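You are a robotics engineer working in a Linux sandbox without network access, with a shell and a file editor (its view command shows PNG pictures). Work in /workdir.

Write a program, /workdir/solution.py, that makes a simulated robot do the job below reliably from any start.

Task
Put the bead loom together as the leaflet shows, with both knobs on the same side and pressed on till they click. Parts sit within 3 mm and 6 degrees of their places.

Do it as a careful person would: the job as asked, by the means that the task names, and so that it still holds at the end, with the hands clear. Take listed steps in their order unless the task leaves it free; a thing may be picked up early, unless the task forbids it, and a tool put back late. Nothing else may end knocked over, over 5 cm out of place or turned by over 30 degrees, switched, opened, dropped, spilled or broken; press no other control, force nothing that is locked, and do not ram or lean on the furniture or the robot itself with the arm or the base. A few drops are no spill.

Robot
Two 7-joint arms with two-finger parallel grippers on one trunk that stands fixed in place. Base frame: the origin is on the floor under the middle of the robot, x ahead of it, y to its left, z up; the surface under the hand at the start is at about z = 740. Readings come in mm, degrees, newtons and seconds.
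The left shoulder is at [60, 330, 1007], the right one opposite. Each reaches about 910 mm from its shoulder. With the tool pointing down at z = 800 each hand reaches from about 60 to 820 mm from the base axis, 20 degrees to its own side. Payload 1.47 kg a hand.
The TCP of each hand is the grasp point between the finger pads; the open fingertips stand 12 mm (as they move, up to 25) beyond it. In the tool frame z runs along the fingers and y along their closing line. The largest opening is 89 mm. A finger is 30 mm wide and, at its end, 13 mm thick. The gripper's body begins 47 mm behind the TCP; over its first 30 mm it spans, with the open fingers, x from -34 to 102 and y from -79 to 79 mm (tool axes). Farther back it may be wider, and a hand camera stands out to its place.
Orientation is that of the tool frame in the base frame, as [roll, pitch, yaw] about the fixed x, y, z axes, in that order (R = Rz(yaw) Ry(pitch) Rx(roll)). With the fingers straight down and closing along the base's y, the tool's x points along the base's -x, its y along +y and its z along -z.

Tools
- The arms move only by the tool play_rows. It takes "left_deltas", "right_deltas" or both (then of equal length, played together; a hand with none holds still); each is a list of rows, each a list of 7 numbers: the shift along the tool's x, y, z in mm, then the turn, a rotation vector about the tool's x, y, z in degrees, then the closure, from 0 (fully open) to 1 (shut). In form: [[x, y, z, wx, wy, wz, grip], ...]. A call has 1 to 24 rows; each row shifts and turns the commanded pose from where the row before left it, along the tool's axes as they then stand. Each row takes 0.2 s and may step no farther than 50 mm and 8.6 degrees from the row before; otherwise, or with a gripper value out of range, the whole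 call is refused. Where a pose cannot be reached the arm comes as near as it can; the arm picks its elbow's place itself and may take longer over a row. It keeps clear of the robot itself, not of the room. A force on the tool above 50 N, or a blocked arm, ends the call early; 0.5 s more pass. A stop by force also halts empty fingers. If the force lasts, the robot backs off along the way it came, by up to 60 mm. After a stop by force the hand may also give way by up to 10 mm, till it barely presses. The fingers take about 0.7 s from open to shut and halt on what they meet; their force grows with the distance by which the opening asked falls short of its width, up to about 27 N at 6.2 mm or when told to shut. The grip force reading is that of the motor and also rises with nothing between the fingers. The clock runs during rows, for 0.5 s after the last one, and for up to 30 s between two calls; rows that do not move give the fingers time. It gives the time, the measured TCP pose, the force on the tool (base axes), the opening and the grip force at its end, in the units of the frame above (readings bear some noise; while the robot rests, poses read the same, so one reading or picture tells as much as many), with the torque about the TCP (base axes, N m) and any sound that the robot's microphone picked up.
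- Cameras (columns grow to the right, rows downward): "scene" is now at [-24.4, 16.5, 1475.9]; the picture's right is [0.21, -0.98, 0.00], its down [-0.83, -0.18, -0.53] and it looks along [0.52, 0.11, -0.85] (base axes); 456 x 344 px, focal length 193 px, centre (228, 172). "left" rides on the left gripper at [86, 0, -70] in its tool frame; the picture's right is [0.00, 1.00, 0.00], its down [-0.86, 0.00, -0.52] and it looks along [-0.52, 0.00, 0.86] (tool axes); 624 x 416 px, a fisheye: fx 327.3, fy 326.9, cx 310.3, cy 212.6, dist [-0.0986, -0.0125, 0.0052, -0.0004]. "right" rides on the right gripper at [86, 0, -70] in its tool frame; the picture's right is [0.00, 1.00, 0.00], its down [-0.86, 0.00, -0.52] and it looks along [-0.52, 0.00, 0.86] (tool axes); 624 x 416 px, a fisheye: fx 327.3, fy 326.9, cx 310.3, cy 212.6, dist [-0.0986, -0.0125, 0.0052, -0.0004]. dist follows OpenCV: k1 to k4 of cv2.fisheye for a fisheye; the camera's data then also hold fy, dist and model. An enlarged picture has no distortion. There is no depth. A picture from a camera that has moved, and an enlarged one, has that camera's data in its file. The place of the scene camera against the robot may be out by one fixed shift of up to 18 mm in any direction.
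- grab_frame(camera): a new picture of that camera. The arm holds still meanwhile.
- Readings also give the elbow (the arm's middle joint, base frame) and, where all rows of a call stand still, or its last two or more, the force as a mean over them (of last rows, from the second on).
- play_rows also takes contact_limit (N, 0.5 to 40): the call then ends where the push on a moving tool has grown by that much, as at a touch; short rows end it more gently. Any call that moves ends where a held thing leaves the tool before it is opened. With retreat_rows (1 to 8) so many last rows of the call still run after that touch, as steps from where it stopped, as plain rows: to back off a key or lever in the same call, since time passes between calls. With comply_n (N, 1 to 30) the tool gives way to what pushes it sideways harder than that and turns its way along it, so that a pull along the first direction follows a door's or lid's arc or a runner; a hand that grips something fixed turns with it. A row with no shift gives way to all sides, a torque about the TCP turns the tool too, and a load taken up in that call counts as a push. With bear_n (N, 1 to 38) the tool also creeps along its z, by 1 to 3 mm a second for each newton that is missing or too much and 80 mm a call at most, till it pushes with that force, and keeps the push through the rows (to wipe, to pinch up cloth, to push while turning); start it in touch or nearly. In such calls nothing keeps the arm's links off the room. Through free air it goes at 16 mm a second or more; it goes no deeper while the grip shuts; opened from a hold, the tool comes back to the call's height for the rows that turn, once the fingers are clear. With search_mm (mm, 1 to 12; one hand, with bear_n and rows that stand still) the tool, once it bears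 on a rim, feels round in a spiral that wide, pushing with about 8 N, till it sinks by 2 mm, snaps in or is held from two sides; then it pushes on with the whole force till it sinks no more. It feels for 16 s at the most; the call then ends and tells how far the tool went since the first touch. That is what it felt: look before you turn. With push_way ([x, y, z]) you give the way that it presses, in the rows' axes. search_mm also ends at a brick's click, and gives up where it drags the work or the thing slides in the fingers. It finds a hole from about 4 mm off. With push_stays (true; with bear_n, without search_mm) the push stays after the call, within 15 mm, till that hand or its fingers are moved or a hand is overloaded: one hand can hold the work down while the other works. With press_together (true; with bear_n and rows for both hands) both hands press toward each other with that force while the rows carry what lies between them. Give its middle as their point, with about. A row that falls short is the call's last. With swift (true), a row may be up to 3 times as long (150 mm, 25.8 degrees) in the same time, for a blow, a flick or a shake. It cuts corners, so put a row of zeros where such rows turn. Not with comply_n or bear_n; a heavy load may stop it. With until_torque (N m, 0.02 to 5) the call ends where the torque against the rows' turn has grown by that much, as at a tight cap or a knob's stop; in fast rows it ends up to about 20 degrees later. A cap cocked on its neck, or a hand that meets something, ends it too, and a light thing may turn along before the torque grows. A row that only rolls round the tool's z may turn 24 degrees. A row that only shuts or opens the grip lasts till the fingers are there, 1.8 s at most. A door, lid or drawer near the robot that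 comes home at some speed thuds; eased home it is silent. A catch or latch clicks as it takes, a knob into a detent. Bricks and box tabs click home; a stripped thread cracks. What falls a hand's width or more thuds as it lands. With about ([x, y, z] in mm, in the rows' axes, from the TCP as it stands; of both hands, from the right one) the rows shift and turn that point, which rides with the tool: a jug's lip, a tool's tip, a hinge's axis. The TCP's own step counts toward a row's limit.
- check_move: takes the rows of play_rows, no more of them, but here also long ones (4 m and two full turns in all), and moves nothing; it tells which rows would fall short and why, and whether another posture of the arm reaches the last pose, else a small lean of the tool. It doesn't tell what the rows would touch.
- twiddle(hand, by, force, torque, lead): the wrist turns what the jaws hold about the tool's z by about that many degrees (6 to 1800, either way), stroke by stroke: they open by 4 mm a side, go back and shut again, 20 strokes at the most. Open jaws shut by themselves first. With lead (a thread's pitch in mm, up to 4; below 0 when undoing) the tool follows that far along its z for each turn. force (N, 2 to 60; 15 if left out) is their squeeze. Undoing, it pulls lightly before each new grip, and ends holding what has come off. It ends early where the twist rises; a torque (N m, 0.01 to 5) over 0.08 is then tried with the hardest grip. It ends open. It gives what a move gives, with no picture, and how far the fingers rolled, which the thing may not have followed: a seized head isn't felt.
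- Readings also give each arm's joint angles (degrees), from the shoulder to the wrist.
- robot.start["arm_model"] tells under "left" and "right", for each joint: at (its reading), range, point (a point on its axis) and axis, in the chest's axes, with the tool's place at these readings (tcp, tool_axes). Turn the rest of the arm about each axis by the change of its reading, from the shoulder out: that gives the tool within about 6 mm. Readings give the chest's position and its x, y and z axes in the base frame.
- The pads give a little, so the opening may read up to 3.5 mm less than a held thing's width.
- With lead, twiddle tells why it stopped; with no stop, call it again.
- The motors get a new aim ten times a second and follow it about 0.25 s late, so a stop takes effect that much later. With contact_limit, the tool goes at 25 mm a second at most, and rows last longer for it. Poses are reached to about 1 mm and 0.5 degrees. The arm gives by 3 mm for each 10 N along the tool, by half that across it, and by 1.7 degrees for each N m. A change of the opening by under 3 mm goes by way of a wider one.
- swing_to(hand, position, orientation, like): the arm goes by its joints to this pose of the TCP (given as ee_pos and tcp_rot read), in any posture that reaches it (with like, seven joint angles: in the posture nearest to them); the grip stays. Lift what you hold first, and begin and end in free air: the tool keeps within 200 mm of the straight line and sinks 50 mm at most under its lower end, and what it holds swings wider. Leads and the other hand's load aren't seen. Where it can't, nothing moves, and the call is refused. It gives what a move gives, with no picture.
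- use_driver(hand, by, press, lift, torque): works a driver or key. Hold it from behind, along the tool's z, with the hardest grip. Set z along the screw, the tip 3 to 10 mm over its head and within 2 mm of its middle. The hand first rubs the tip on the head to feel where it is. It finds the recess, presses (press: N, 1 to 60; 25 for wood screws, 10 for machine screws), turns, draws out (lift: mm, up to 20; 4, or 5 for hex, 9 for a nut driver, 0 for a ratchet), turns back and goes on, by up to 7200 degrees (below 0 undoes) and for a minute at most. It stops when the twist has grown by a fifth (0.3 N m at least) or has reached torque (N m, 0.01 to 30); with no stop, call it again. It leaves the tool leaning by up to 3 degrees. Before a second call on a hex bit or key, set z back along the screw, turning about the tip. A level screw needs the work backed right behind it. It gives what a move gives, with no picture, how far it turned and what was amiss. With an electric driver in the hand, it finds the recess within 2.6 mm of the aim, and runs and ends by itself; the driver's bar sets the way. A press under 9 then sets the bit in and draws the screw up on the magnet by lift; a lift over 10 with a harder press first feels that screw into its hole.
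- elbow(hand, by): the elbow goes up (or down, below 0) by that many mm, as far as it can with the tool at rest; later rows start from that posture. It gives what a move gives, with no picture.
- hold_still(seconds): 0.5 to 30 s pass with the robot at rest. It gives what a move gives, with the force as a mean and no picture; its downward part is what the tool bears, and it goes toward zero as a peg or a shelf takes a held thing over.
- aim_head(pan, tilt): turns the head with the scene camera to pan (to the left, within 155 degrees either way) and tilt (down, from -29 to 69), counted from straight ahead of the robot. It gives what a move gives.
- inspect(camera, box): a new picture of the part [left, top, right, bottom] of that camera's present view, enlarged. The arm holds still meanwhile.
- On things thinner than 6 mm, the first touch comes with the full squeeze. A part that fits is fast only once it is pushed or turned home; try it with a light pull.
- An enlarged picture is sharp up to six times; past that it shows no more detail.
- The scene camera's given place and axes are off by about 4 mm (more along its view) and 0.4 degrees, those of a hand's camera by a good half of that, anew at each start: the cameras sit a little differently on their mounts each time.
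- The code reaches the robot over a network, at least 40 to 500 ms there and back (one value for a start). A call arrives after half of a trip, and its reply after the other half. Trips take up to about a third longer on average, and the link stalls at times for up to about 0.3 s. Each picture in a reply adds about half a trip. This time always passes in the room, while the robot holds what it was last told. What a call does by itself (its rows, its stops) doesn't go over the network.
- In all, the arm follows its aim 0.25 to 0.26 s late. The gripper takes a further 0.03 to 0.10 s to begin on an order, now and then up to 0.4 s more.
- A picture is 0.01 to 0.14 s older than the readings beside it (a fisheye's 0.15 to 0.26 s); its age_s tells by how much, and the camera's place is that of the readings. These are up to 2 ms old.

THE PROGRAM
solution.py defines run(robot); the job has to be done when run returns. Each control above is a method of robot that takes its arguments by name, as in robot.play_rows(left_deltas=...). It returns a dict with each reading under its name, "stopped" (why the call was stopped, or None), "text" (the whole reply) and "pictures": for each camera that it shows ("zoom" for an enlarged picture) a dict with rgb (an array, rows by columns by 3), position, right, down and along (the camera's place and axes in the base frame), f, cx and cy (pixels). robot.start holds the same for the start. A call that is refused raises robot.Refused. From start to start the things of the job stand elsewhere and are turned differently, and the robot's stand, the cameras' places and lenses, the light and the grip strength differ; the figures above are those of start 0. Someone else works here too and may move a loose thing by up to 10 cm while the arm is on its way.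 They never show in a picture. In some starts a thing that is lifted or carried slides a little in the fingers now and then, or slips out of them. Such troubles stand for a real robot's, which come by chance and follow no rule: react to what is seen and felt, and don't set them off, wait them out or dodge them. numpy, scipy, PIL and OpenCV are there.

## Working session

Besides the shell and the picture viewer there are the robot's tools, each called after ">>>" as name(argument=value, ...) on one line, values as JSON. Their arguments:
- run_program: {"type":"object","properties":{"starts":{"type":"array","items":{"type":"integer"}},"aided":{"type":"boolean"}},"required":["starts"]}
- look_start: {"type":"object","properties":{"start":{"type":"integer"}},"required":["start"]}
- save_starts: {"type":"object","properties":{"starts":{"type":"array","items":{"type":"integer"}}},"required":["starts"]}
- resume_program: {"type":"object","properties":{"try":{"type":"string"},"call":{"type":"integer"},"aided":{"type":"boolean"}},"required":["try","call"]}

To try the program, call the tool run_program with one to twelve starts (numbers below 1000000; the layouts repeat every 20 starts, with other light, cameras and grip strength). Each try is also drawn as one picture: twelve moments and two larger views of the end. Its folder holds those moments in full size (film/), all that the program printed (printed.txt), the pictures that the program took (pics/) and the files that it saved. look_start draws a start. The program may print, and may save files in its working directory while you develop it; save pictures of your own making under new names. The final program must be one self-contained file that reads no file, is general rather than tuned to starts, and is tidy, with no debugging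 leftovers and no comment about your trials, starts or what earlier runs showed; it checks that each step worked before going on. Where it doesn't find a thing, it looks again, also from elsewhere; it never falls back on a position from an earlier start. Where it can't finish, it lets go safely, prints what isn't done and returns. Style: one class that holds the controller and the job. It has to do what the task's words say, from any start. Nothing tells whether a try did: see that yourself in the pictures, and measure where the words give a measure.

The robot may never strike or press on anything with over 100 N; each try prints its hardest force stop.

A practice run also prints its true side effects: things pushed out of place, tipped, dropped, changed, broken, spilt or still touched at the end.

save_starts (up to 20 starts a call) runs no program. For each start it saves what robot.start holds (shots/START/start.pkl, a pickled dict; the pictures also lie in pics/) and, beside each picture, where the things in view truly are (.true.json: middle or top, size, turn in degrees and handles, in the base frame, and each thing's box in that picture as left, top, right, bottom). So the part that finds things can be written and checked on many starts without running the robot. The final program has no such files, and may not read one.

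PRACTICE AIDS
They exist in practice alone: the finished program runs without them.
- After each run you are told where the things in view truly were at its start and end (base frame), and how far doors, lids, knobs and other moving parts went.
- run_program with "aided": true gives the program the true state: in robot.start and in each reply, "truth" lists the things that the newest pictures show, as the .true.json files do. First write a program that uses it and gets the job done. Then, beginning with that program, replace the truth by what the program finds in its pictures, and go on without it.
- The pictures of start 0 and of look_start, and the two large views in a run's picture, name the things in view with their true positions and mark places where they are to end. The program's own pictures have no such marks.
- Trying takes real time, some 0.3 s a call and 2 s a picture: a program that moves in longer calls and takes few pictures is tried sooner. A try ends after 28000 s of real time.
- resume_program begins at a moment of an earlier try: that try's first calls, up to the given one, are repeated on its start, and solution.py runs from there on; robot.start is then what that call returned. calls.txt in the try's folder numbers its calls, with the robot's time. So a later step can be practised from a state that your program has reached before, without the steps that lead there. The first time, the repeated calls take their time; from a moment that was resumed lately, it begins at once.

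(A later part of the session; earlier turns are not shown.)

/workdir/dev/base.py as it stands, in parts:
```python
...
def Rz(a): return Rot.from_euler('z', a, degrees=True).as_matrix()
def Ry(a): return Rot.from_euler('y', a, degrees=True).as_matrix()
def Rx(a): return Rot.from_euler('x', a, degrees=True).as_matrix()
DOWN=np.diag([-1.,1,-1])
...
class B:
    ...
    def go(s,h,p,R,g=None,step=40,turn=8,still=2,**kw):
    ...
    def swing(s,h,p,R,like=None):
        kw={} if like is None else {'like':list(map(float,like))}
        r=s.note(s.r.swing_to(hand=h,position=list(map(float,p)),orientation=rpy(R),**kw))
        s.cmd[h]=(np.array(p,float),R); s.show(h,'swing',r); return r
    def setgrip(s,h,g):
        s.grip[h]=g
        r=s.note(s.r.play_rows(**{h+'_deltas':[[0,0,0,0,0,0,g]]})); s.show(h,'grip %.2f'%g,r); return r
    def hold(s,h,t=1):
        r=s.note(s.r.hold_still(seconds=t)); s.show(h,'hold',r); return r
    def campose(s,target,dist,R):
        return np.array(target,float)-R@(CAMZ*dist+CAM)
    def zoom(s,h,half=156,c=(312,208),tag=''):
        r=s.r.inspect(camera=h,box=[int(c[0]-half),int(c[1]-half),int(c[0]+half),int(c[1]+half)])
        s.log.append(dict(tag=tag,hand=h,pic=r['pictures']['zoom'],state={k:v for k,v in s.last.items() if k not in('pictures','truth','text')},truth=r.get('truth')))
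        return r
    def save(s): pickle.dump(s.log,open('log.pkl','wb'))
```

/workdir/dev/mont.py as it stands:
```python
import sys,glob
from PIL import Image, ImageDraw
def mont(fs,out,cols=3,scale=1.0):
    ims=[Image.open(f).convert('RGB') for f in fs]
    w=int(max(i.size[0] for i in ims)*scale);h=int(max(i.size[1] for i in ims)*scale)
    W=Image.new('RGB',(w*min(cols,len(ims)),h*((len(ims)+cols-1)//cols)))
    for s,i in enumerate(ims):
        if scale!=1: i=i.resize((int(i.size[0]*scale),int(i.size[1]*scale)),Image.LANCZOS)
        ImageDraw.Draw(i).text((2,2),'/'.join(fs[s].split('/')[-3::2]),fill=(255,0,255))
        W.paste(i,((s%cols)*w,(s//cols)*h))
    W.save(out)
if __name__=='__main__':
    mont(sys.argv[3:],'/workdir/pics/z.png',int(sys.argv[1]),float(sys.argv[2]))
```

```bash
cd /workdir; head -c 7500 runs/005_start0/printed.txt | cut -c1-330 | grep -v '^left_\|^chest\|^right_'; python3 dev/mont.py 3 1 runs/005_start0/pics/*zoom.png; ls runs/005_start0
```

```text
right go [ 399.6 -330.5  900.6] err [-0.4 -0.5  0.6] [-0.  0. -0.] F [0.2, 0.1, 0.4] w 88.8 0.1 t 2.9 q [32, -24, -31, 148, -15, 53, -168] 
right hold [ 399.5 -330.3  900.7] err [-0.5 -0.3  0.7] [-0.  0. -0.] F [0.7, -0.6, 0.4] w 88.8 0.0 t 4.7 q [32, -24, -31, 148, -15, 53, -168] 
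right hold [ 399.5 -330.3  900.7] err [-0.5 -0.3  0.7] [-0.  0. -0.] F [-0.9, -0.7, 0.4] w 88.8 0.1 t 6.3 q [32, -24, -31, 148, -15, 53, -168] 
right go [ 379.3 -330.1  800.3] err [-0.7 -0.1  0.3] [-0.  0. -0.] F [0.8, -0.9, 0.2] w 88.8 0.0 t 8.4 q [33, -11, -36, 159, -13, 31, -171] 
right go [ 379.4 -329.4  790.5] err [-0.6  0.6  0.5] [-0.   0.1 -0. ] F [-0.6, 0.5, 0.0] w 88.8 0.0 t 9.3 q [34, -9, -36, 159, -11, 28, -172] 
right hold [ 379.5 -329.5  790.7] err [-0.5  0.5  0.7] [-0.  0. -0.] F [0.2, -0.5, 0.1] w 88.8 0.0 t 11.0 q [34, -9, -36, 159, -11, 28, -172] 
right grip 0.00 [ 379.5 -329.5  790.7] err [-0.5  0.5  0.7] [-0.  0. -0.] F [-0.1, -0.1, 0.2] w 88.8 0.1 t 12.0 q [34, -9, -36, 159, -11, 28, -172] 
right go [ 380.1 -330.   752.3] err [ 0.1  0.  12.3] [-0.  0. -0.] F [-1.0, 1.0, 2.8] w 88.8 0.4 t 15.1 q [101, -8, -106, 159, -22, 20, -164] stopped in row 12 (right hand): the force on the tool changed by as much as was asked; the commanded pose now lies on the row's line, as far along as the tool got
clock: 15.1
right joints allow a turn about the tool's z of: [350.0, -40.0]
head pan, tilt: [12.0, 57.8]
stopped in row 12 (right hand): the force on the tool changed by as much as was asked; the commanded pose now lies on the row's line, as far along as the tool got
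right hold [ 378.9 -330.3  752.3] err [-1.2 -0.3  0. ] [0. 0. 0.] F [-0.2, 0.8, 0.4] w 88.8 0.1 t 16.8 q [100, -8, -105, 159, -22, 20, -164] 
right go [ 378.7 -330.8  774.9] err [-1.3 -0.8 -0.1] [-0.  0. -0.] F [-0.4, 0.0, -0.5] w 88.8 0.1 t 18.2 q [70, -12, -75, 159, -26, 27, -161] 
right grip 0.25 [ 378.7 -330.8  774.8] err [-1.3 -0.8 -0.2] [-0.  0. -0.] F [0.3, 0.6, 0.2] w 66.8 0.1 t 19.3 q [70, -12, -75, 159, -26, 27, -161] 
right go [ 380.2 -329.2  759.6] err [ 0.2  0.8 19.6] [-0.  0. -0.] F [-2.0, 0.3, 6.4] w 66.4 2.0 t 21.2 q [88, -8, -93, 159, -23, 22, -164] stopped in row 6 (right hand): the force on the tool changed by as much as was asked; the commanded pose now lies on the row's line, as far along as the tool got
right hold [ 380.2 -329.2  759.6] err [0. 0. 0.] [0. 0. 0.] F [-0.9, -0.2, 6.3] w 66.4 2.8 t 22.9 q [89, -8, -93, 159, -23, 22, -164] 
right go [ 378.  -330.7  765.5] err [-2.  -0.7 -9.5] [-0.1  0.1  0.2] F [-0.9, 0.5, -0.4] w 66.6 0.1 t 23.9 q [78, -11, -84, 159, -26, 24, -161] stopped in row 2 (right hand): the held thing left the tool; the commanded pose is now the measured one
right grip 0.50 [ 378.  -329.7  766. ] err [0.  1.  0.5] [ 0.  -0.1 -0.2] F [1.0, 0.4, 0.0] w 44.9 0.0 t 25.1 q [78, -11, -84, 159, -26, 24, -161] 
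right go [ 378.1 -329.5  763.8] err [-1.9  0.5 23.8] [-0.   0.1  0. ] F [-0.9, -0.7, 3.1] w 43.6 1.6 t 26.3 q [82, -12, -88, 159, -29, 24, -159] stopped in row 3 (right hand): the force on the tool changed by as much as was asked; the commanded pose now lies on the row's line, as far along as the tool got
right hold [ 378.1 -329.5  763.7] err [ 0.   0.  -0.1] [0. 0. 0.] F [-2.2, -0.6, 3.9] w 43.6 1.3 t 28.1 q [82, -12, -88, 159, -29, 24, -159] 
right go [ 380.2 -329.9  774.7] err [ 0.2  0.1 -0.3] [-0.1 -0.   0. ] F [0.0, -0.3, 0.6] w 44.1 0.1 t 29.9 q [74, -14, -80, 158, -30, 28, -158] 
right grip 0.65 [ 380.2 -329.9  774.7] err [ 0.2  0.1 -0.3] [-0.1 -0.   0. ] F [-0.3, 0.4, -0.2] w 31.3 0.1 t 31.0 q [74, -14, -80, 158, -30, 28, -158] 
right go [ 379.6 -330.1  764.8] err [-0.4 -0.1 24.8] [-0. -0.  0.] F [-0.8, 0.0, 3.0] w 31.0 0.0 t 32.6 q [82, -12, -88, 159, -28, 25, -160] stopped in row 5 (right hand): the force on the tool changed by as much as was asked; the commanded pose now lies on the row's line, as far along as the tool got
right hold [ 379.7 -330.2  764.8] err [ 0.1 -0.1  0. ] [0. 0. 0.] F [-0.7, 0.4, 2.0] w 31.0 0.0 t 34.4 q [82, -12, -88, 158, -28, 25, -160] 
right go [ 380.3 -330.2  774.3] err [ 0.3 -0.2 -0.7] [-0.1 -0.   0. ] F [-0.1, 0.1, 0.6] w 31.3 0.1 t 35.7 q [74, -14, -80, 158, -31, 28, -158] 
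right grip 0.80 [ 380.2 -330.1  774.9] err [ 0.2 -0.1 -0.1] [-0.1 -0.   0. ] F [0.0, -0.4, 0.0] w 18.1 0.1 t 36.8 q [74, -14, -80, 158, -31, 28, -158] 
right go [ 380.1 -329.5  765.4] err [ 0.1  0.5 25.4] [-0.1 -0.   0. ] F [-0.8, -0.1, 1.9] w 18.1 0.0 t 38.4 q [82, -12, -88, 158, -30, 25, -159] stopped in row 4 (right hand): the force on the tool changed by as much as was asked; the commanded pose now lies on the row's line, as far along as the tool got
right hold [ 380.2 -329.6  765.4] err [ 0.1 -0.1  0. ] [0. 0. 0.] F [-1.0, -0.2, 0.7] w 18.1 0.1 t 40.1 q [82, -12, -88, 158, -30, 25, -159] 
right go [ 381.2 -330.2  775.1] err [ 1.2 -0.2  0.1] [-0.1  0.  -0.1] F [0.2, -0.7, 1.1] w 18.1 0.1 t 41.4 q [75, -15, -81, 158, -32, 28, -157] 
right grip 0.90 [ 381.2 -330.3  775.1] err [ 1.2 -0.3  0.1] [-0. -0.  0.] F [-0.9, 0.2, 0.5] w 8.1 0.0 t 42.5 q [75, -15, -81, 158, -32, 28, -157] 
right go [ 381.2 -330.7  765.1] err [ 1.2 -0.7 25.1] [-0.1  0.  -0.1] F [-0.5, 0.2, -0.4] w 8.1 0.1 t 44.0 q [83, -14, -90, 158, -33, 26, -157] stopped in row 4 (right hand): the force on the tool passed its limit at 50 N (the readings are from after the stop); the commanded pose is now the measured one
right hold [ 381.2 -330.7  765.1] err [0. 0. 0.] [0. 0. 0.] F [0.2, 0.2, 0.2] w 8.1 0.1 t 45.6 q [83, -14, -90, 158, -33, 26, -157] 
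right go [ 379.7 -330.8  774.8] err [-0.3 -0.8 -0.2] [-0.   0.  -0.1] F [0.6, 0.8, 0.8] w 8.1 0.0 t 47.0 q [75, -16, -82, 158, -35, 29, -155] 
right grip 1.00 [ 379.7 -330.8  774.8] err [-0.3 -0.8 -0.2] [-0.   0.  -0.1] F [0.2, 1.0, -0.2] w 0.1 20.8 t 48.1 q [75, -16, -82, 158, -35, 29, -155] 
right go [ 379.7 -330.8  764.6] err [-0.3 -0.8 24.6] [-0.   0.  -0.1] F [0.0, 0.5, -0.5] w 0.1 21.1 t 49.7 q [83, -14, -90, 158, -34, 26, -156] stopped in row 5 (right hand): the force on the tool changed by as much as was asked; the commanded pose now lies on the row's line, as far along as the tool got
right hold [ 379.4 -329.8  764.6] err [-0.3  1.   0. ] [0. 0. 0.] F [0.1, 0.2, -0.3] w 0.1 20.4 t 51.4 q [83, -14, -90, 158, -34, 26, -156] 
right go [ 380.7 -329.4  775.1] err [0.7 0.6 0.1] [-0. -0.  0.] F [-0.9, -0.3, 0.7] w 0.1 20.2 t 52.7 q [76, -17, -83, 158, -35, 29, -155] 
right go [ 401.5 -248.6  948.9] err [ 1.5  1.4 -1.1] [-0.1 -0.   0. ] F [-0.3, -0.5, 0.3] w 88.9 0.0 t 54.9 q [67, -33, -47, 140, -26, 66, -144] 
[[-2.22044605e-16  1.00000000e+00  0.00000000e+00]
 [ 5.15038075e-01  1.14361426e-16 -8.57167301e-01]
 [-8.57167301e-01 -1.90329375e-16 -5.15038075e-01]]
left swing [ 400.1   16.1 1098.9] err [ 0.1 -0.4 -0. ] [ 0.15  0.2  -0.13] F [-0.4, 0.0, -0.8] w 88.8 0.2 t 60
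calls.txt
film
film.png
log.pkl
pics
printed.txt
solution.py
```

View /workdir/pics/z.png

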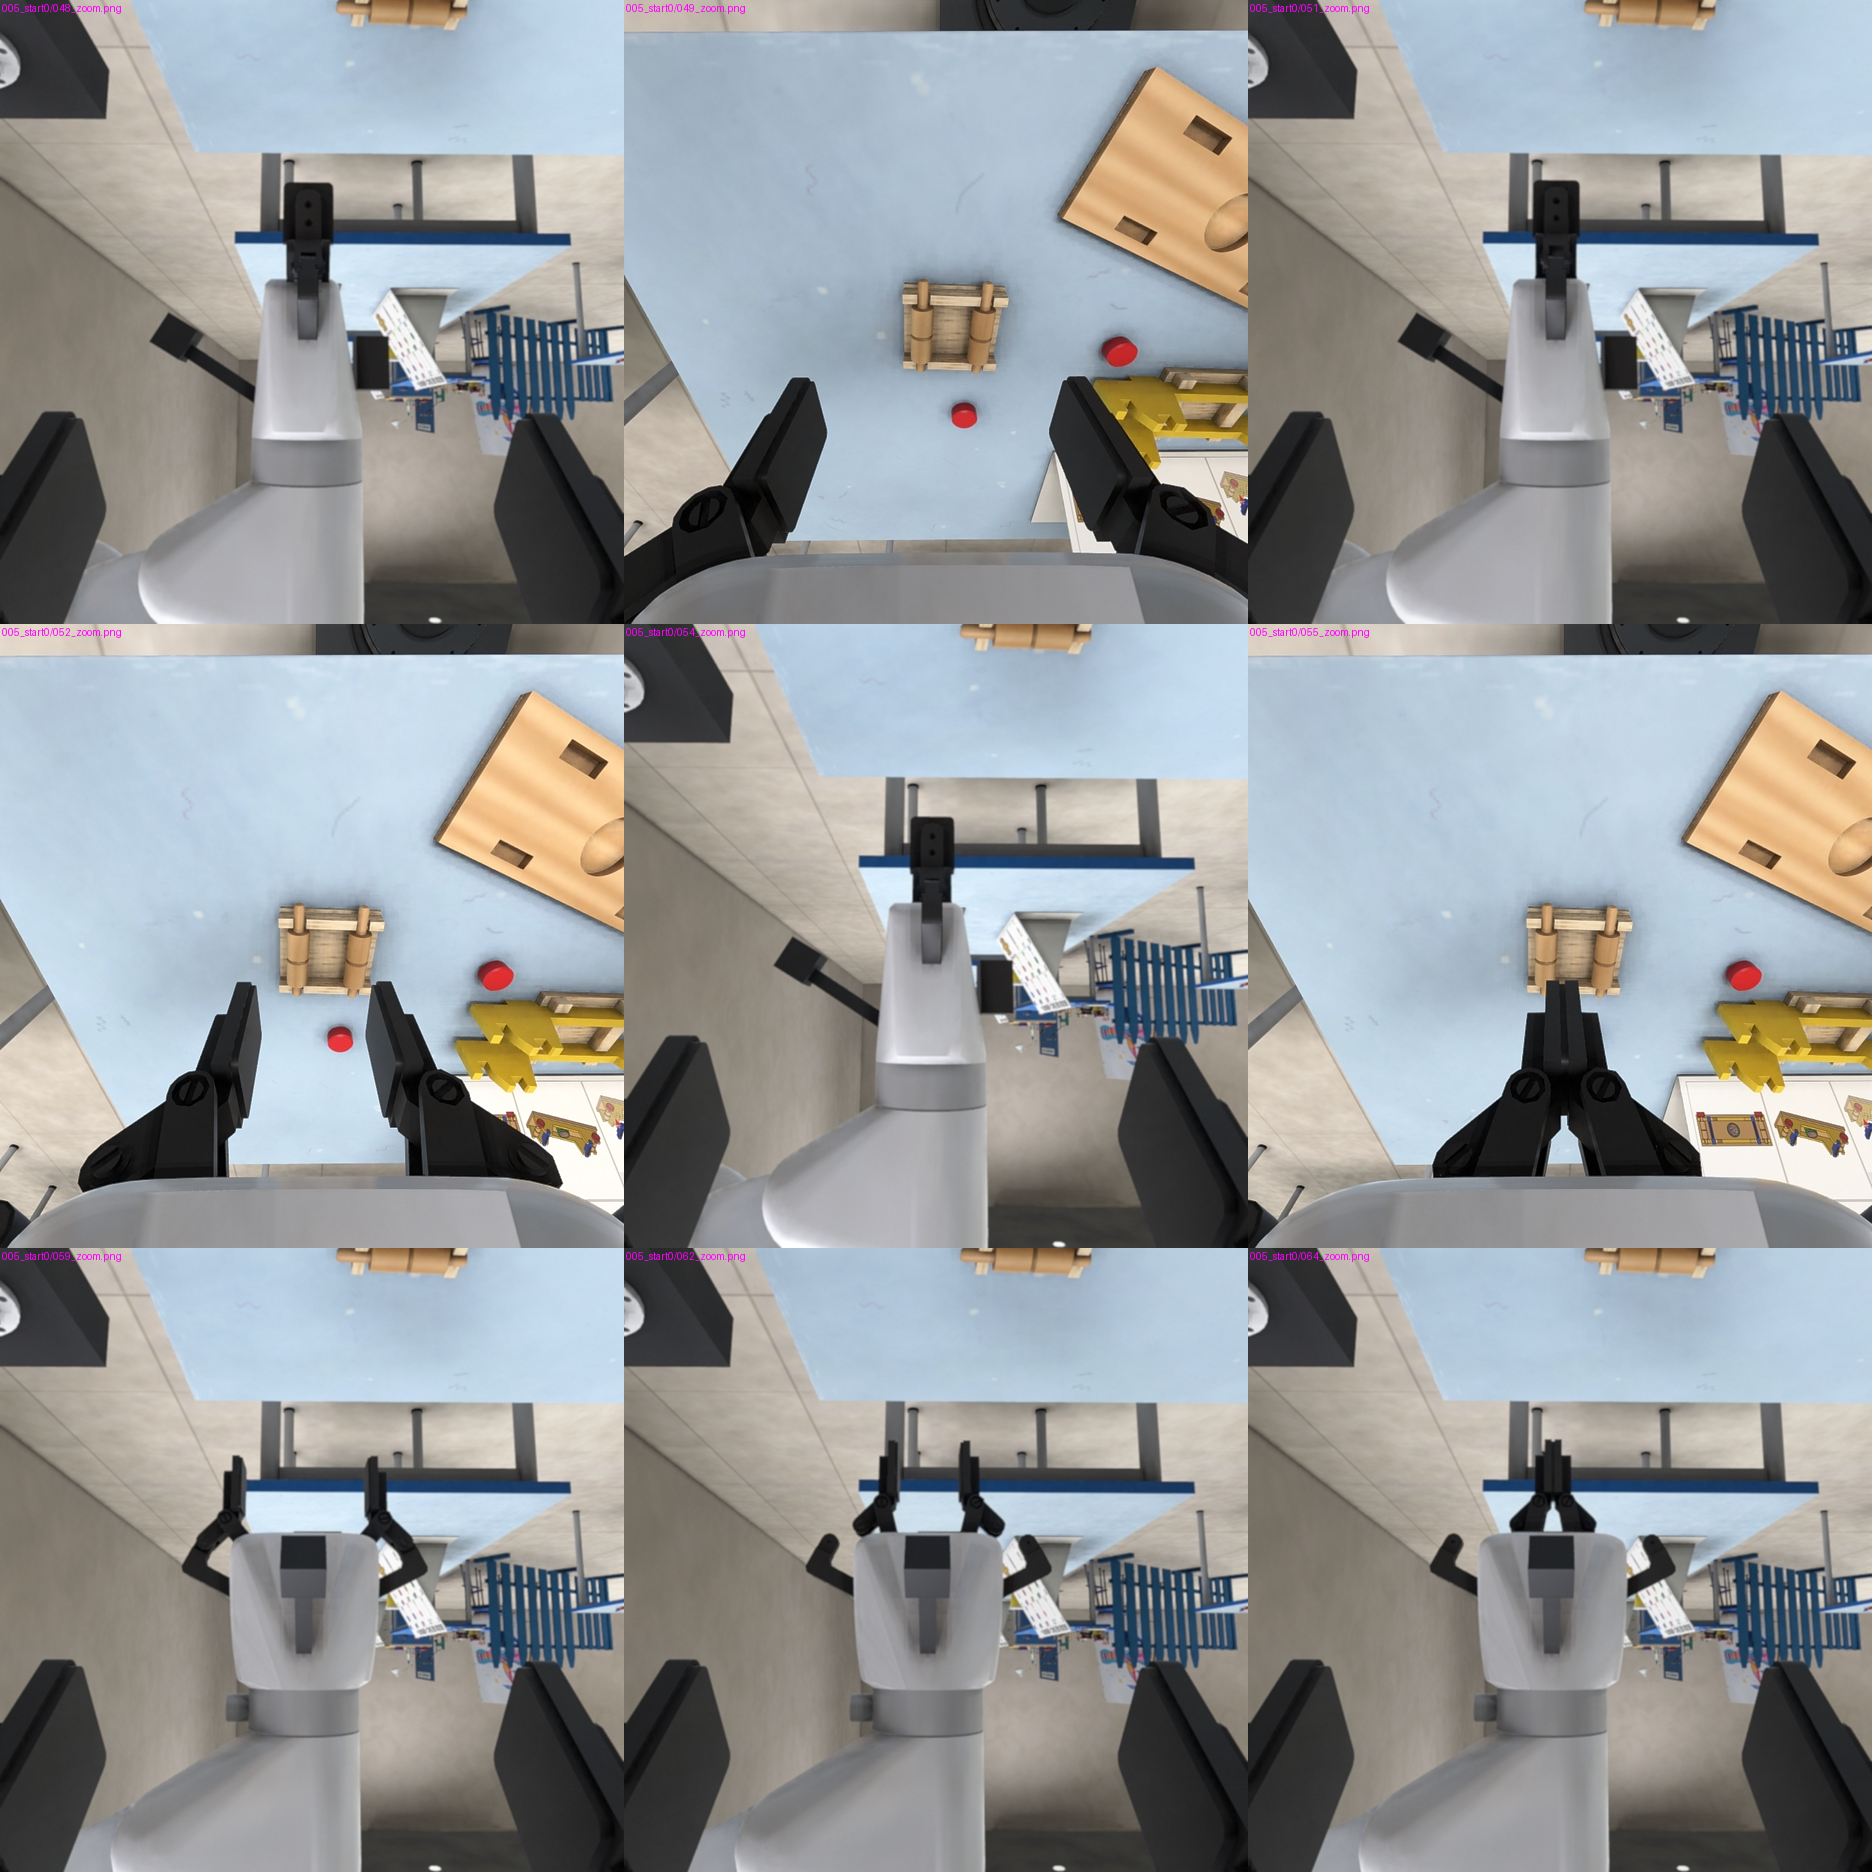

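```bash
cd /workdir; cat > dev/e3.py <<'EOF'
def run(robot):
    b=B(robot)
    h='right'
    b.go('left',[392,330,1060],DOWN)
    def look(h,c,d,R,half=156,tag='',sw=False):
        (b.swing if sw else b.go)(h,b.campose(c,d,R),R)
        b.hold(h,0.5)
        b.zoom(h,half,(312,170),tag=tag)
    for yaw,tilt in ((-23,20),(-113,0),(-203,20),(-203,-10),(-113,31),(-23,-15)):
        look(h,[376,11,754],330,Rz(yaw)@DOWN@Ry(tilt),tag='board',half=150)
    look(h,[565,76,780],330,DOWN@Ry(-25),tag='sides')
    b.go(h,[450,0,950],DOWN)
    look(h,[595,76,780],300,Rz(-93)@DOWN@Ry(25),tag='sides')
    # pick near side
    R=Rz(-93)@DOWN
    b.go(h,[565,76,880],R,g=0.55)
    b.go(h,[565,76,790],R,step=20); b.zoom(h,200,tag='pregrasp side')
    b.setgrip(h,1); b.zoom(h,200,tag='grasp side')
    b.go(h,[565,76,900],R,step=15); b.hold(h,1); b.zoom(h,200,tag='held side')
    R=Rz(-180)@DOWN
    b.go(h,[450,-50,980],R)
    Rl=Rx(-55)@Rz(-90)@DOWN
    b.swing('left',b.campose([450,-50,965],300,Rl),Rl); b.hold('left',0.5)
    b.zoom('left',165,(312,208),tag='side face')
    b.zoom('left',80,(240,200),tag='side face')
    b.zoom('left',80,(384,200),tag='side face')
    b.go(h,[450,-50,980],Rx(40)@R); b.hold(h,0.5)
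    b.zoom('left',165,(312,208),tag='side below')
    b.save()
EOF
cat dev/base.py dev/e3.py > solution.py
```

```text
(no output)
```

>>> run_program(starts=[0], aided=true)

```text
start 0: the program ran to its end; ended at 64 s after 43 calls; force stops 0; side effects: none; picture: runs/006_start0/film.png
truly, at the start (base frame, mm): loom board middle [376.0, 11.0, 747.0], turned -113.0 degrees; loom side middle [565.0, 76.0, 778.0], turned -93.0 degrees; warp roller middle [479.0, -200.0, 761.0], turned -93.0 degrees; warp comb middle [537.0, 277.0, 755.0], turned 25.0 degrees; loom side middle [625.0, 73.0, 778.0], turned -93.0 degrees; warp roller middle [476.0, -260.0, 761.0], turned -93.0 degrees; warp comb middle [551.0, 388.0, 755.0], turned -135.0 degrees; sealed bead pot middle [377.0, 364.0, 757.0], turned 39.0 degrees; roller knob middle [514.0, -44.0, 749.0], turned 174.0 degrees; roller knob middle [611.0, -210.0, 749.0], turned 148.0 degrees; roller cradle middle [483.0, -229.0, 751.0], turned -93.0 degrees; side rest middle [595.0, 75.0, 752.0], turned -93.0 degrees
truly, at the end (base frame, mm): loom board middle [376.0, 11.0, 747.0], turned -113.0 degrees; loom side middle [524.0, -31.0, 767.0], turned -130.0 degrees; warp roller middle [479.0, -200.0, 761.0], turned -93.0 degrees; warp comb middle [537.0, 277.0, 755.0], turned 25.0 degrees; loom side middle [624.0, 70.0, 778.0], turned -93.0 degrees; warp roller middle [476.0, -260.0, 761.0], turned -93.0 degrees; warp comb middle [551.0, 388.0, 755.0], turned -135.0 degrees; sealed bead pot middle [377.0, 364.0, 757.0], turned 39.0 degrees; roller knob middle [512.0, -51.0, 749.0], turned 171.0 degrees; roller knob middle [611.0, -210.0, 749.0], turned 148.0 degrees; roller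 cradle middle [483.0, -229.0, 751.0], turned -93.0 degrees; side rest middle [595.0, 74.0, 752.0], turned -93.0 degrees; loom leaflet middle [788.0, 132.0, 873.0], turned -90.0 degrees
 64.3 937.1] err [ 0.7 -0.2  0.2] [ 0.3 -0.2  0. ] F [-0.1, 0.3, -0.3] w 88.8 0.0 t 28.1 q [84, -3, -13, 126, -18, 60, -76] 
right hold [250.7  64.2 937.1] err [ 0.8 -0.3  0.2] [ 0.3 -0.2  0. ] F [0.4, 0.4, 0.2] w 88.8 0.1 t 29.3 q [84, -3, -13, 126, -18, 60, -76] 
right go [400.   76.4 935.7] err [ 1.6  0.4 -0.7] [ 0.38 -0.3   0.18] F [-0.2, 0.1, 0.7] w 88.8 0.0 t 31.5 q [75, 5, -18, 122, -29, 43, -104] 
right hold [399.9  76.4 935.7] err [ 1.5  0.4 -0.7] [ 0.38 -0.3   0.18] F [-0.6, -0.6, -0.4] w 88.8 0.0 t 32.8 q [75, 5, -18, 122, -29, 43, -104] 
right go [449.8  -1.6 951. ] err [-0.2 -1.6  1. ] [ 0.1 -0.3  0. ] F [-0.1, -0.5, 0.3] w 88.8 0.2 t 35.0 q [67, 9, -28, 110, 5, 62, -143] 
right go [594.4  57.9 978.3] err [ 0.2 -2.2 -0.1] [-0.02  0.   -0.18] F [-0.1, -0.4, -0.6] w 88.8 0.1 t 38.5 q [54, 31, -33, 83, 43, 63, -78] 
right hold [594.3  57.8 978.3] err [ 0.1 -2.3 -0.1] [ 0.03  0.   -0.27] F [0.0, 0.4, -0.2] w 88.8 0.0 t 39.7 q [54, 31, -33, 83, 43, 63, -78] 
right go [564.7  74.3 880.9] err [-0.3 -1.7  0.9] [-0.3 -0.1  0.1] F [0.4, 0.8, 0.0] w 40.2 0.1 t 41.9 q [63, 45, -37, 74, 27, 69, -62] 
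right go [565.1  75.  790.4] err [ 0.1 -1.   0.4] [-0.2 -0.   0.1] F [-0.4, 0.3, 0.2] w 40.2 0.0 t 44.0 q [62, 52, -34, 78, 31, 59, -64] 
right grip 1.00 [565.1  75.  790.6] err [ 0.1 -1.   0.6] [-0.3 -0.   0.1] F [-1.0, 0.7, -0.6] w 12.1 26.9 t 45.8 q [62, 52, -34, 78, 31, 59, -64] 
right go [565.4  75.8 902.2] err [ 0.4 -0.2  2.2] [-0.3 -0.   0.1] F [0.0, 0.5, -0.5] w 12.1 26.8 t 48.8 q [63, 44, -38, 72, 26, 72, -62] 
right hold [565.3  75.8 901.9] err [ 0.3 -0.2  1.9] [-0.2 -0.   0.1] F [-0.5, 0.5, -0.9] w 12.1 26.4 t 50.5 q [63, 44, -38, 72, 26, 72, -62] 
right go [526.1  31.5 930.8] err [ 76.1  81.5 -49.2] [  0.06   0.56 -56.7 ] F [0.7, 0.1, 1.6] w 0.0 20.8 t 52.6 q [74, 32, -47, 90, 25, 68, -34] stopped in row 6 (right hand): the held thing left the tool; the commanded pose is now the measured one
left swing [ 450.3  142.3 1015.2] err [ 0.3 -0.3  0.1] [ 0.02 -0.1  -0.06] F [-0.1, -0.2, 0.2] w 88.8 0.0 t 57.4 q [-4, -12, 4, 134, 60, 72, 62] 
left hold [ 450.1  142.4 1015.2] err [ 0.1 -0.2  0.1] [0. 0. 0.] F [-0.1, 0.2, 1.0] w 88.8 0.0 t 58.6 q [-4, -12, 4, 134, 60, 72, 62] 
right go [449.4 -49.9 978.5] err [-0.6  0.1 -1.5] [-0.1  -0.27 -0.17] F [0.1, 0.2, 0.4] w 0.0 20.5 t 62.5 q [79, -13, -53, 133, 38, 44, -1] 
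right hold [449.5 -49.9 978.5] err [-0.5  0.1 -1.5] [-0.2  -0.27 -0.17] F [-0.9, -0.3, 0.7] w 0.0 19.9 t 63.7 q [79, -13, -53, 133, 38, 44, -1]
```

```bash
cd /workdir; python3 dev/mont.py 4 0.75 $(ls runs/006_start0/pics/*zoom.png | head -12)
```

```text
(no output)
```

View /workdir/pics/z.png

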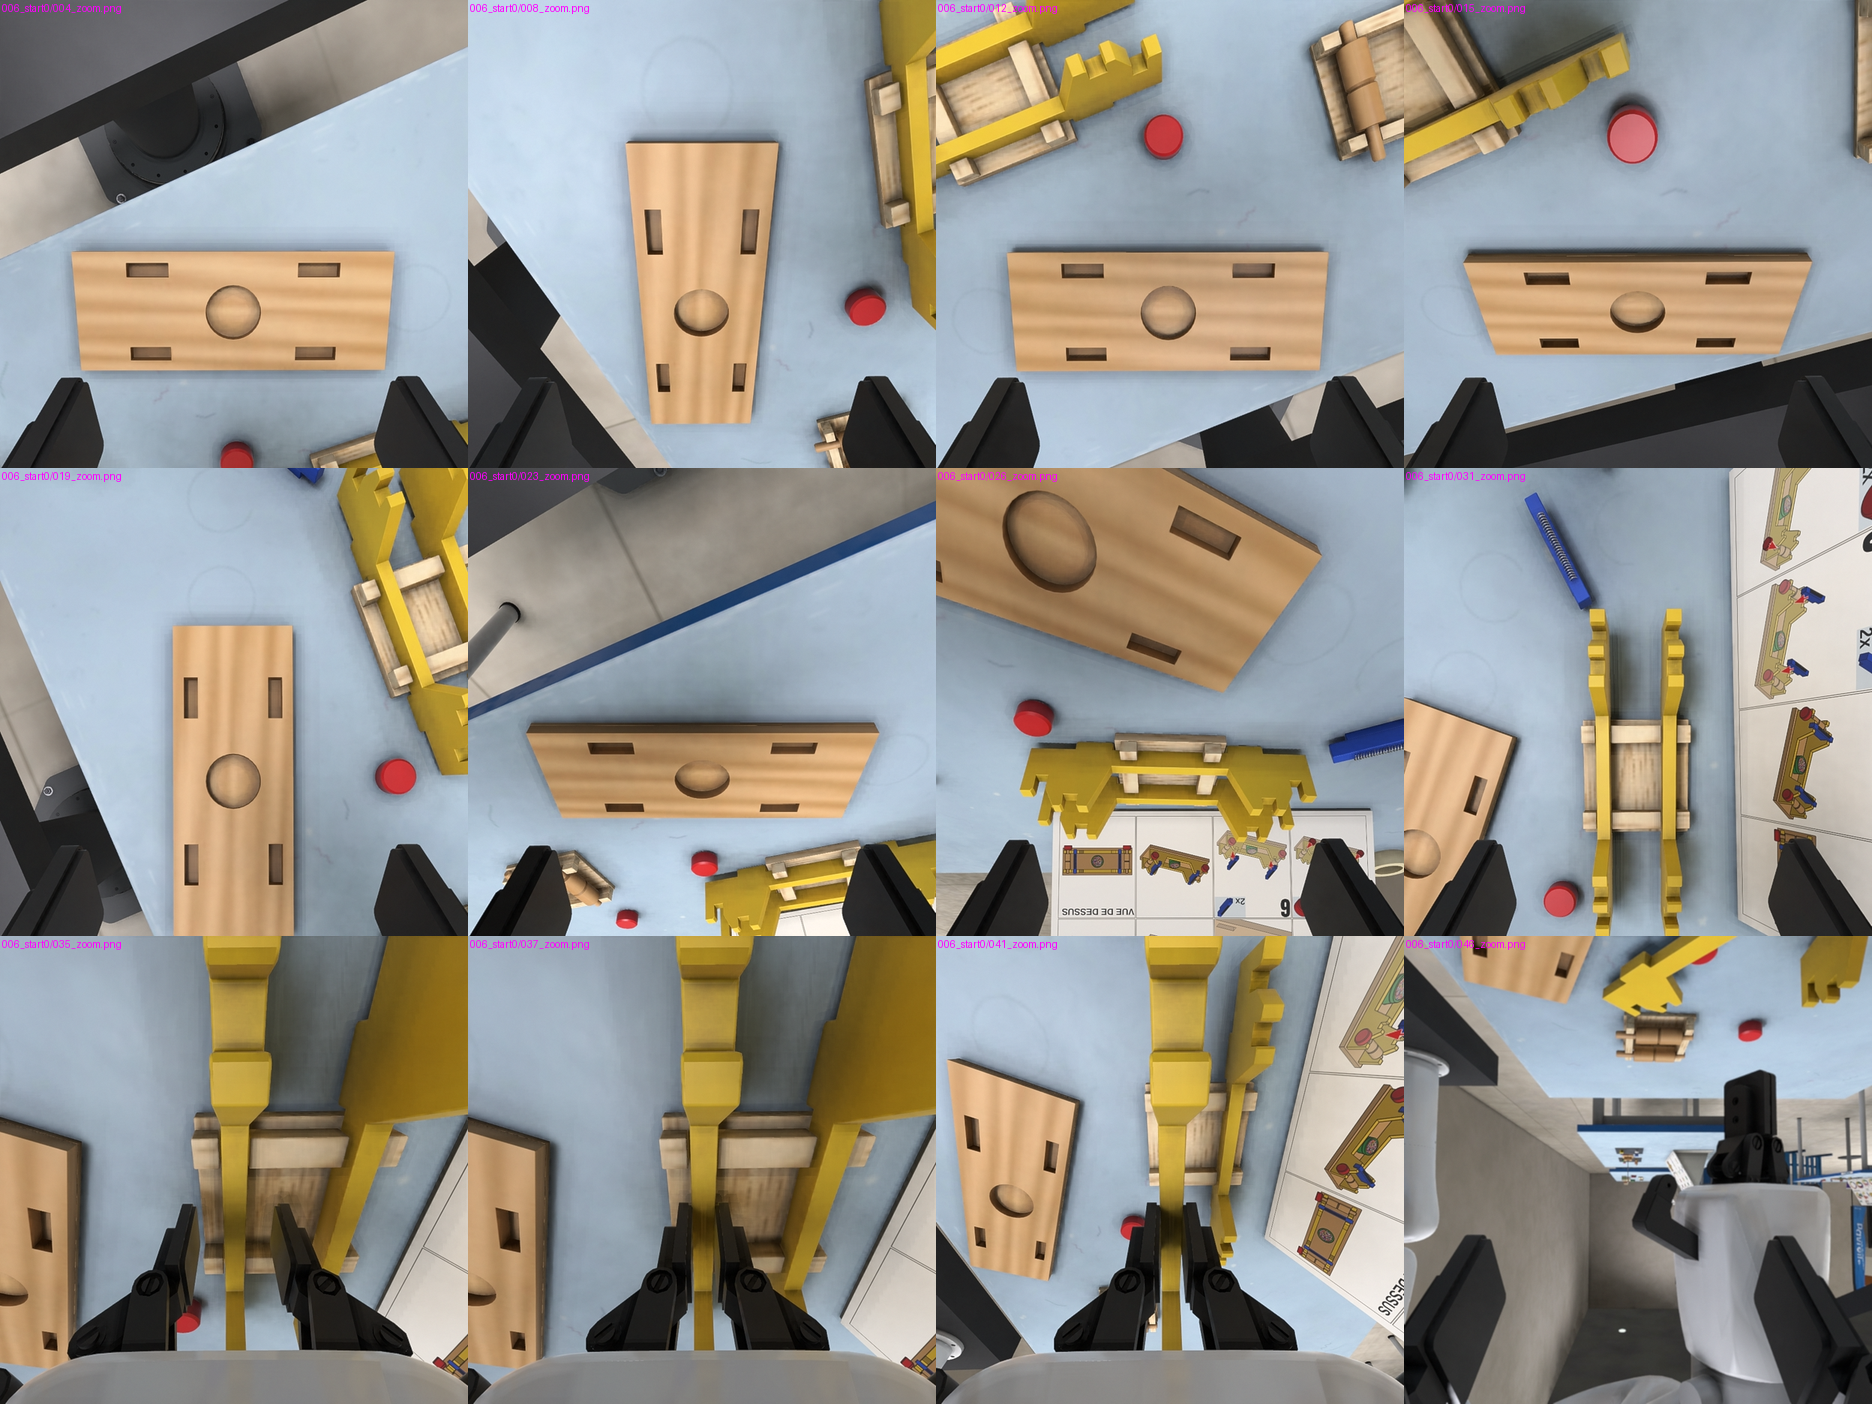

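```bash
cd /workdir; cat > dev/e4.py <<'EOF'
def run(robot):
    b=B(robot)
    h='right'
    R=Rz(-93)@DOWN
    b.go('left',[392,330,1060],DOWN)
    b.go(h,[565,76,880],R,g=0.55)
    b.go(h,[565,76,777],R,step=20); b.zoom(h,200,tag='pregrasp side')
    b.setgrip(h,1); b.zoom(h,200,tag='grasp side')
    b.go(h,[565,76,900],R,step=15); b.hold(h,1); b.zoom(h,200,tag='held side')
    R=Rz(-180)@DOWN
    r=b.go(h,[450,-50,980],R,step=20,turn=5)
    Rl=Rx(-55)@Rz(-90)@DOWN
    b.swing('left',b.campose([450,-50,965],300,Rl),Rl); b.hold('left',0.5)
    b.zoom('left',165,(312,208),tag='side face')
    b.zoom('left',80,(240,200),tag='side face')
    b.zoom('left',80,(384,200),tag='side face')
    b.go(h,[450,-50,980],Rx(40)@R,turn=4); b.hold(h,0.5)
    b.zoom('left',165,(312,208),tag='side below')
    b.zoom('left',80,(240,200),tag='side below')
    b.save()
EOF
cat dev/base.py dev/e4.py > solution.py
```

```text
(no output)
```

>>> run_program(starts=[0], aided=true)

```text
start 0: the program ran to its end; ended at 31 s after 19 calls; force stops 0; side effects: bl side0 is still touched; picture: runs/007_start0/film.png
truly, at the start (base frame, mm): loom board middle [376.0, 11.0, 747.0], turned -113.0 degrees; loom side middle [565.0, 76.0, 778.0], turned -93.0 degrees; warp roller middle [479.0, -200.0, 761.0], turned -93.0 degrees; warp comb middle [537.0, 277.0, 755.0], turned 25.0 degrees; loom side middle [625.0, 73.0, 778.0], turned -93.0 degrees; warp roller middle [476.0, -260.0, 761.0], turned -93.0 degrees; warp comb middle [551.0, 388.0, 755.0], turned -135.0 degrees; sealed bead pot middle [377.0, 364.0, 757.0], turned 39.0 degrees; roller knob middle [514.0, -44.0, 749.0], turned 174.0 degrees; roller knob middle [611.0, -210.0, 749.0], turned 148.0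 degrees; roller cradle middle [483.0, -229.0, 751.0], turned -93.0 degrees; side rest middle [595.0, 75.0, 752.0], turned -93.0 degrees
truly, at the end (base frame, mm): loom board middle [376.0, 11.0, 747.0], turned -113.0 degrees; loom side middle [450.0, -50.0, 980.0], turned 180.0 degrees; warp roller middle [479.0, -200.0, 761.0], turned -93.0 degrees; warp comb middle [537.0, 277.0, 755.0], turned 25.0 degrees; loom side middle [625.0, 73.0, 778.0], turned -93.0 degrees; warp roller middle [476.0, -260.0, 761.0], turned -93.0 degrees; warp comb middle [551.0, 388.0, 755.0], turned -135.0 degrees; sealed bead pot middle [377.0, 364.0, 757.0], turned 39.0 degrees; roller knob middle [514.0, -44.0, 749.0], turned 174.0 degrees; roller knob middle [611.0, -210.0, 749.0], turned 148.0 degrees; roller cradle middle [483.0, -229.0, 751.0], turned -93.0 degrees; side rest middle [595.0, 75.0, 752.0], turned -93.0 degrees; loom leaflet middle [788.0, 132.0, 873.0], turned -90.0 degrees
left go [ 392.3  329.  1061.6] err [ 0.3 -1.   1.6] [ 0.  -0.1 -0. ] F [-0.1, -0.4, -0.8] w 88.8 0.0 t 1.7 q [74, -53, -46, 126, -36, 95, -143] 
right go [564.5  76.3 880.3] err [-0.5  0.3  0.3] [0.2 0.  0. ] F [-0.3, 0.0, -0.2] w 40.3 0.0 t 5.2 q [50, 41, -17, 74, 12, 67, -55] 
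right go [564.7  76.3 777.5] err [-0.3  0.3  0.5] [0.2 0.  0. ] F [-0.3, 0.2, -0.5] w 40.3 0.1 t 7.5 q [49, 48, -15, 79, 14, 54, -56] 
right grip 1.00 [564.8  76.2 777.7] err [-0.2  0.2  0.7] [0.2 0.  0. ] F [0.2, -0.7, 0.5] w 12.2 26.8 t 9.2 q [49, 48, -15, 79, 14, 54, -56] 
right go [565.5  75.8 901.3] err [ 0.5 -0.2  1.3] [0.2 0.  0. ] F [0.2, -0.5, -0.6] w 12.2 26.9 t 12.5 q [50, 40, -17, 72, 12, 69, -54] 
right hold [565.4  75.8 901.1] err [ 0.4 -0.2  1.1] [0.2 0.  0. ] F [0.9, 0.6, -0.8] w 12.2 26.8 t 14.2 q [50, 40, -17, 72, 12, 69, -54] 
right go [450.5 -50.  980.6] err [0.5 0.  0.6] [ 0.1 -0.1 -0.2] F [-0.2, 0.1, -0.6] w 12.2 26.9 t 19.2 q [65, 2, -30, 113, 1, 66, 34] 
left swing [ 450.   142.6 1015. ] err [ 0.   0.  -0.1] [-0.15 -0.2   0.17] F [0.3, 0.0, -0.4] w 88.8 0.2 t 24.1 q [-2, -12, 2, 134, 60, 72, 62] 
left hold [ 449.9  142.4 1015.1] err [-0.1 -0.2 -0. ] [-0.09 -0.1   0.29] F [-0.1, 0.0, 0.0] w 88.8 0.1 t 25.3 q [-2, -12, 2, 134, 60, 72, 62] 
right go [449.9 -49.8 979.7] err [-0.1  0.2 -0.3] [-0.    0.21  0.09] F [-0.2, 0.2, -0.6] w 12.2 26.5 t 29.4 q [70, -11, -45, 133, 42, 45, -3] 
right hold [450.  -49.8 979.6] err [ 0.   0.2 -0.4] [-0.    0.21  0.09] F [0.8, -0.2, -0.7] w 12.2 26.4 t 30.6 q [70, -11, -45, 133, 42, 45, -3]
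```

```bash
cd /workdir; python3 dev/mont.py 3 1 $(ls runs/007_start0/pics/*zoom.png | tail -6)
```

```text
(no output)
```

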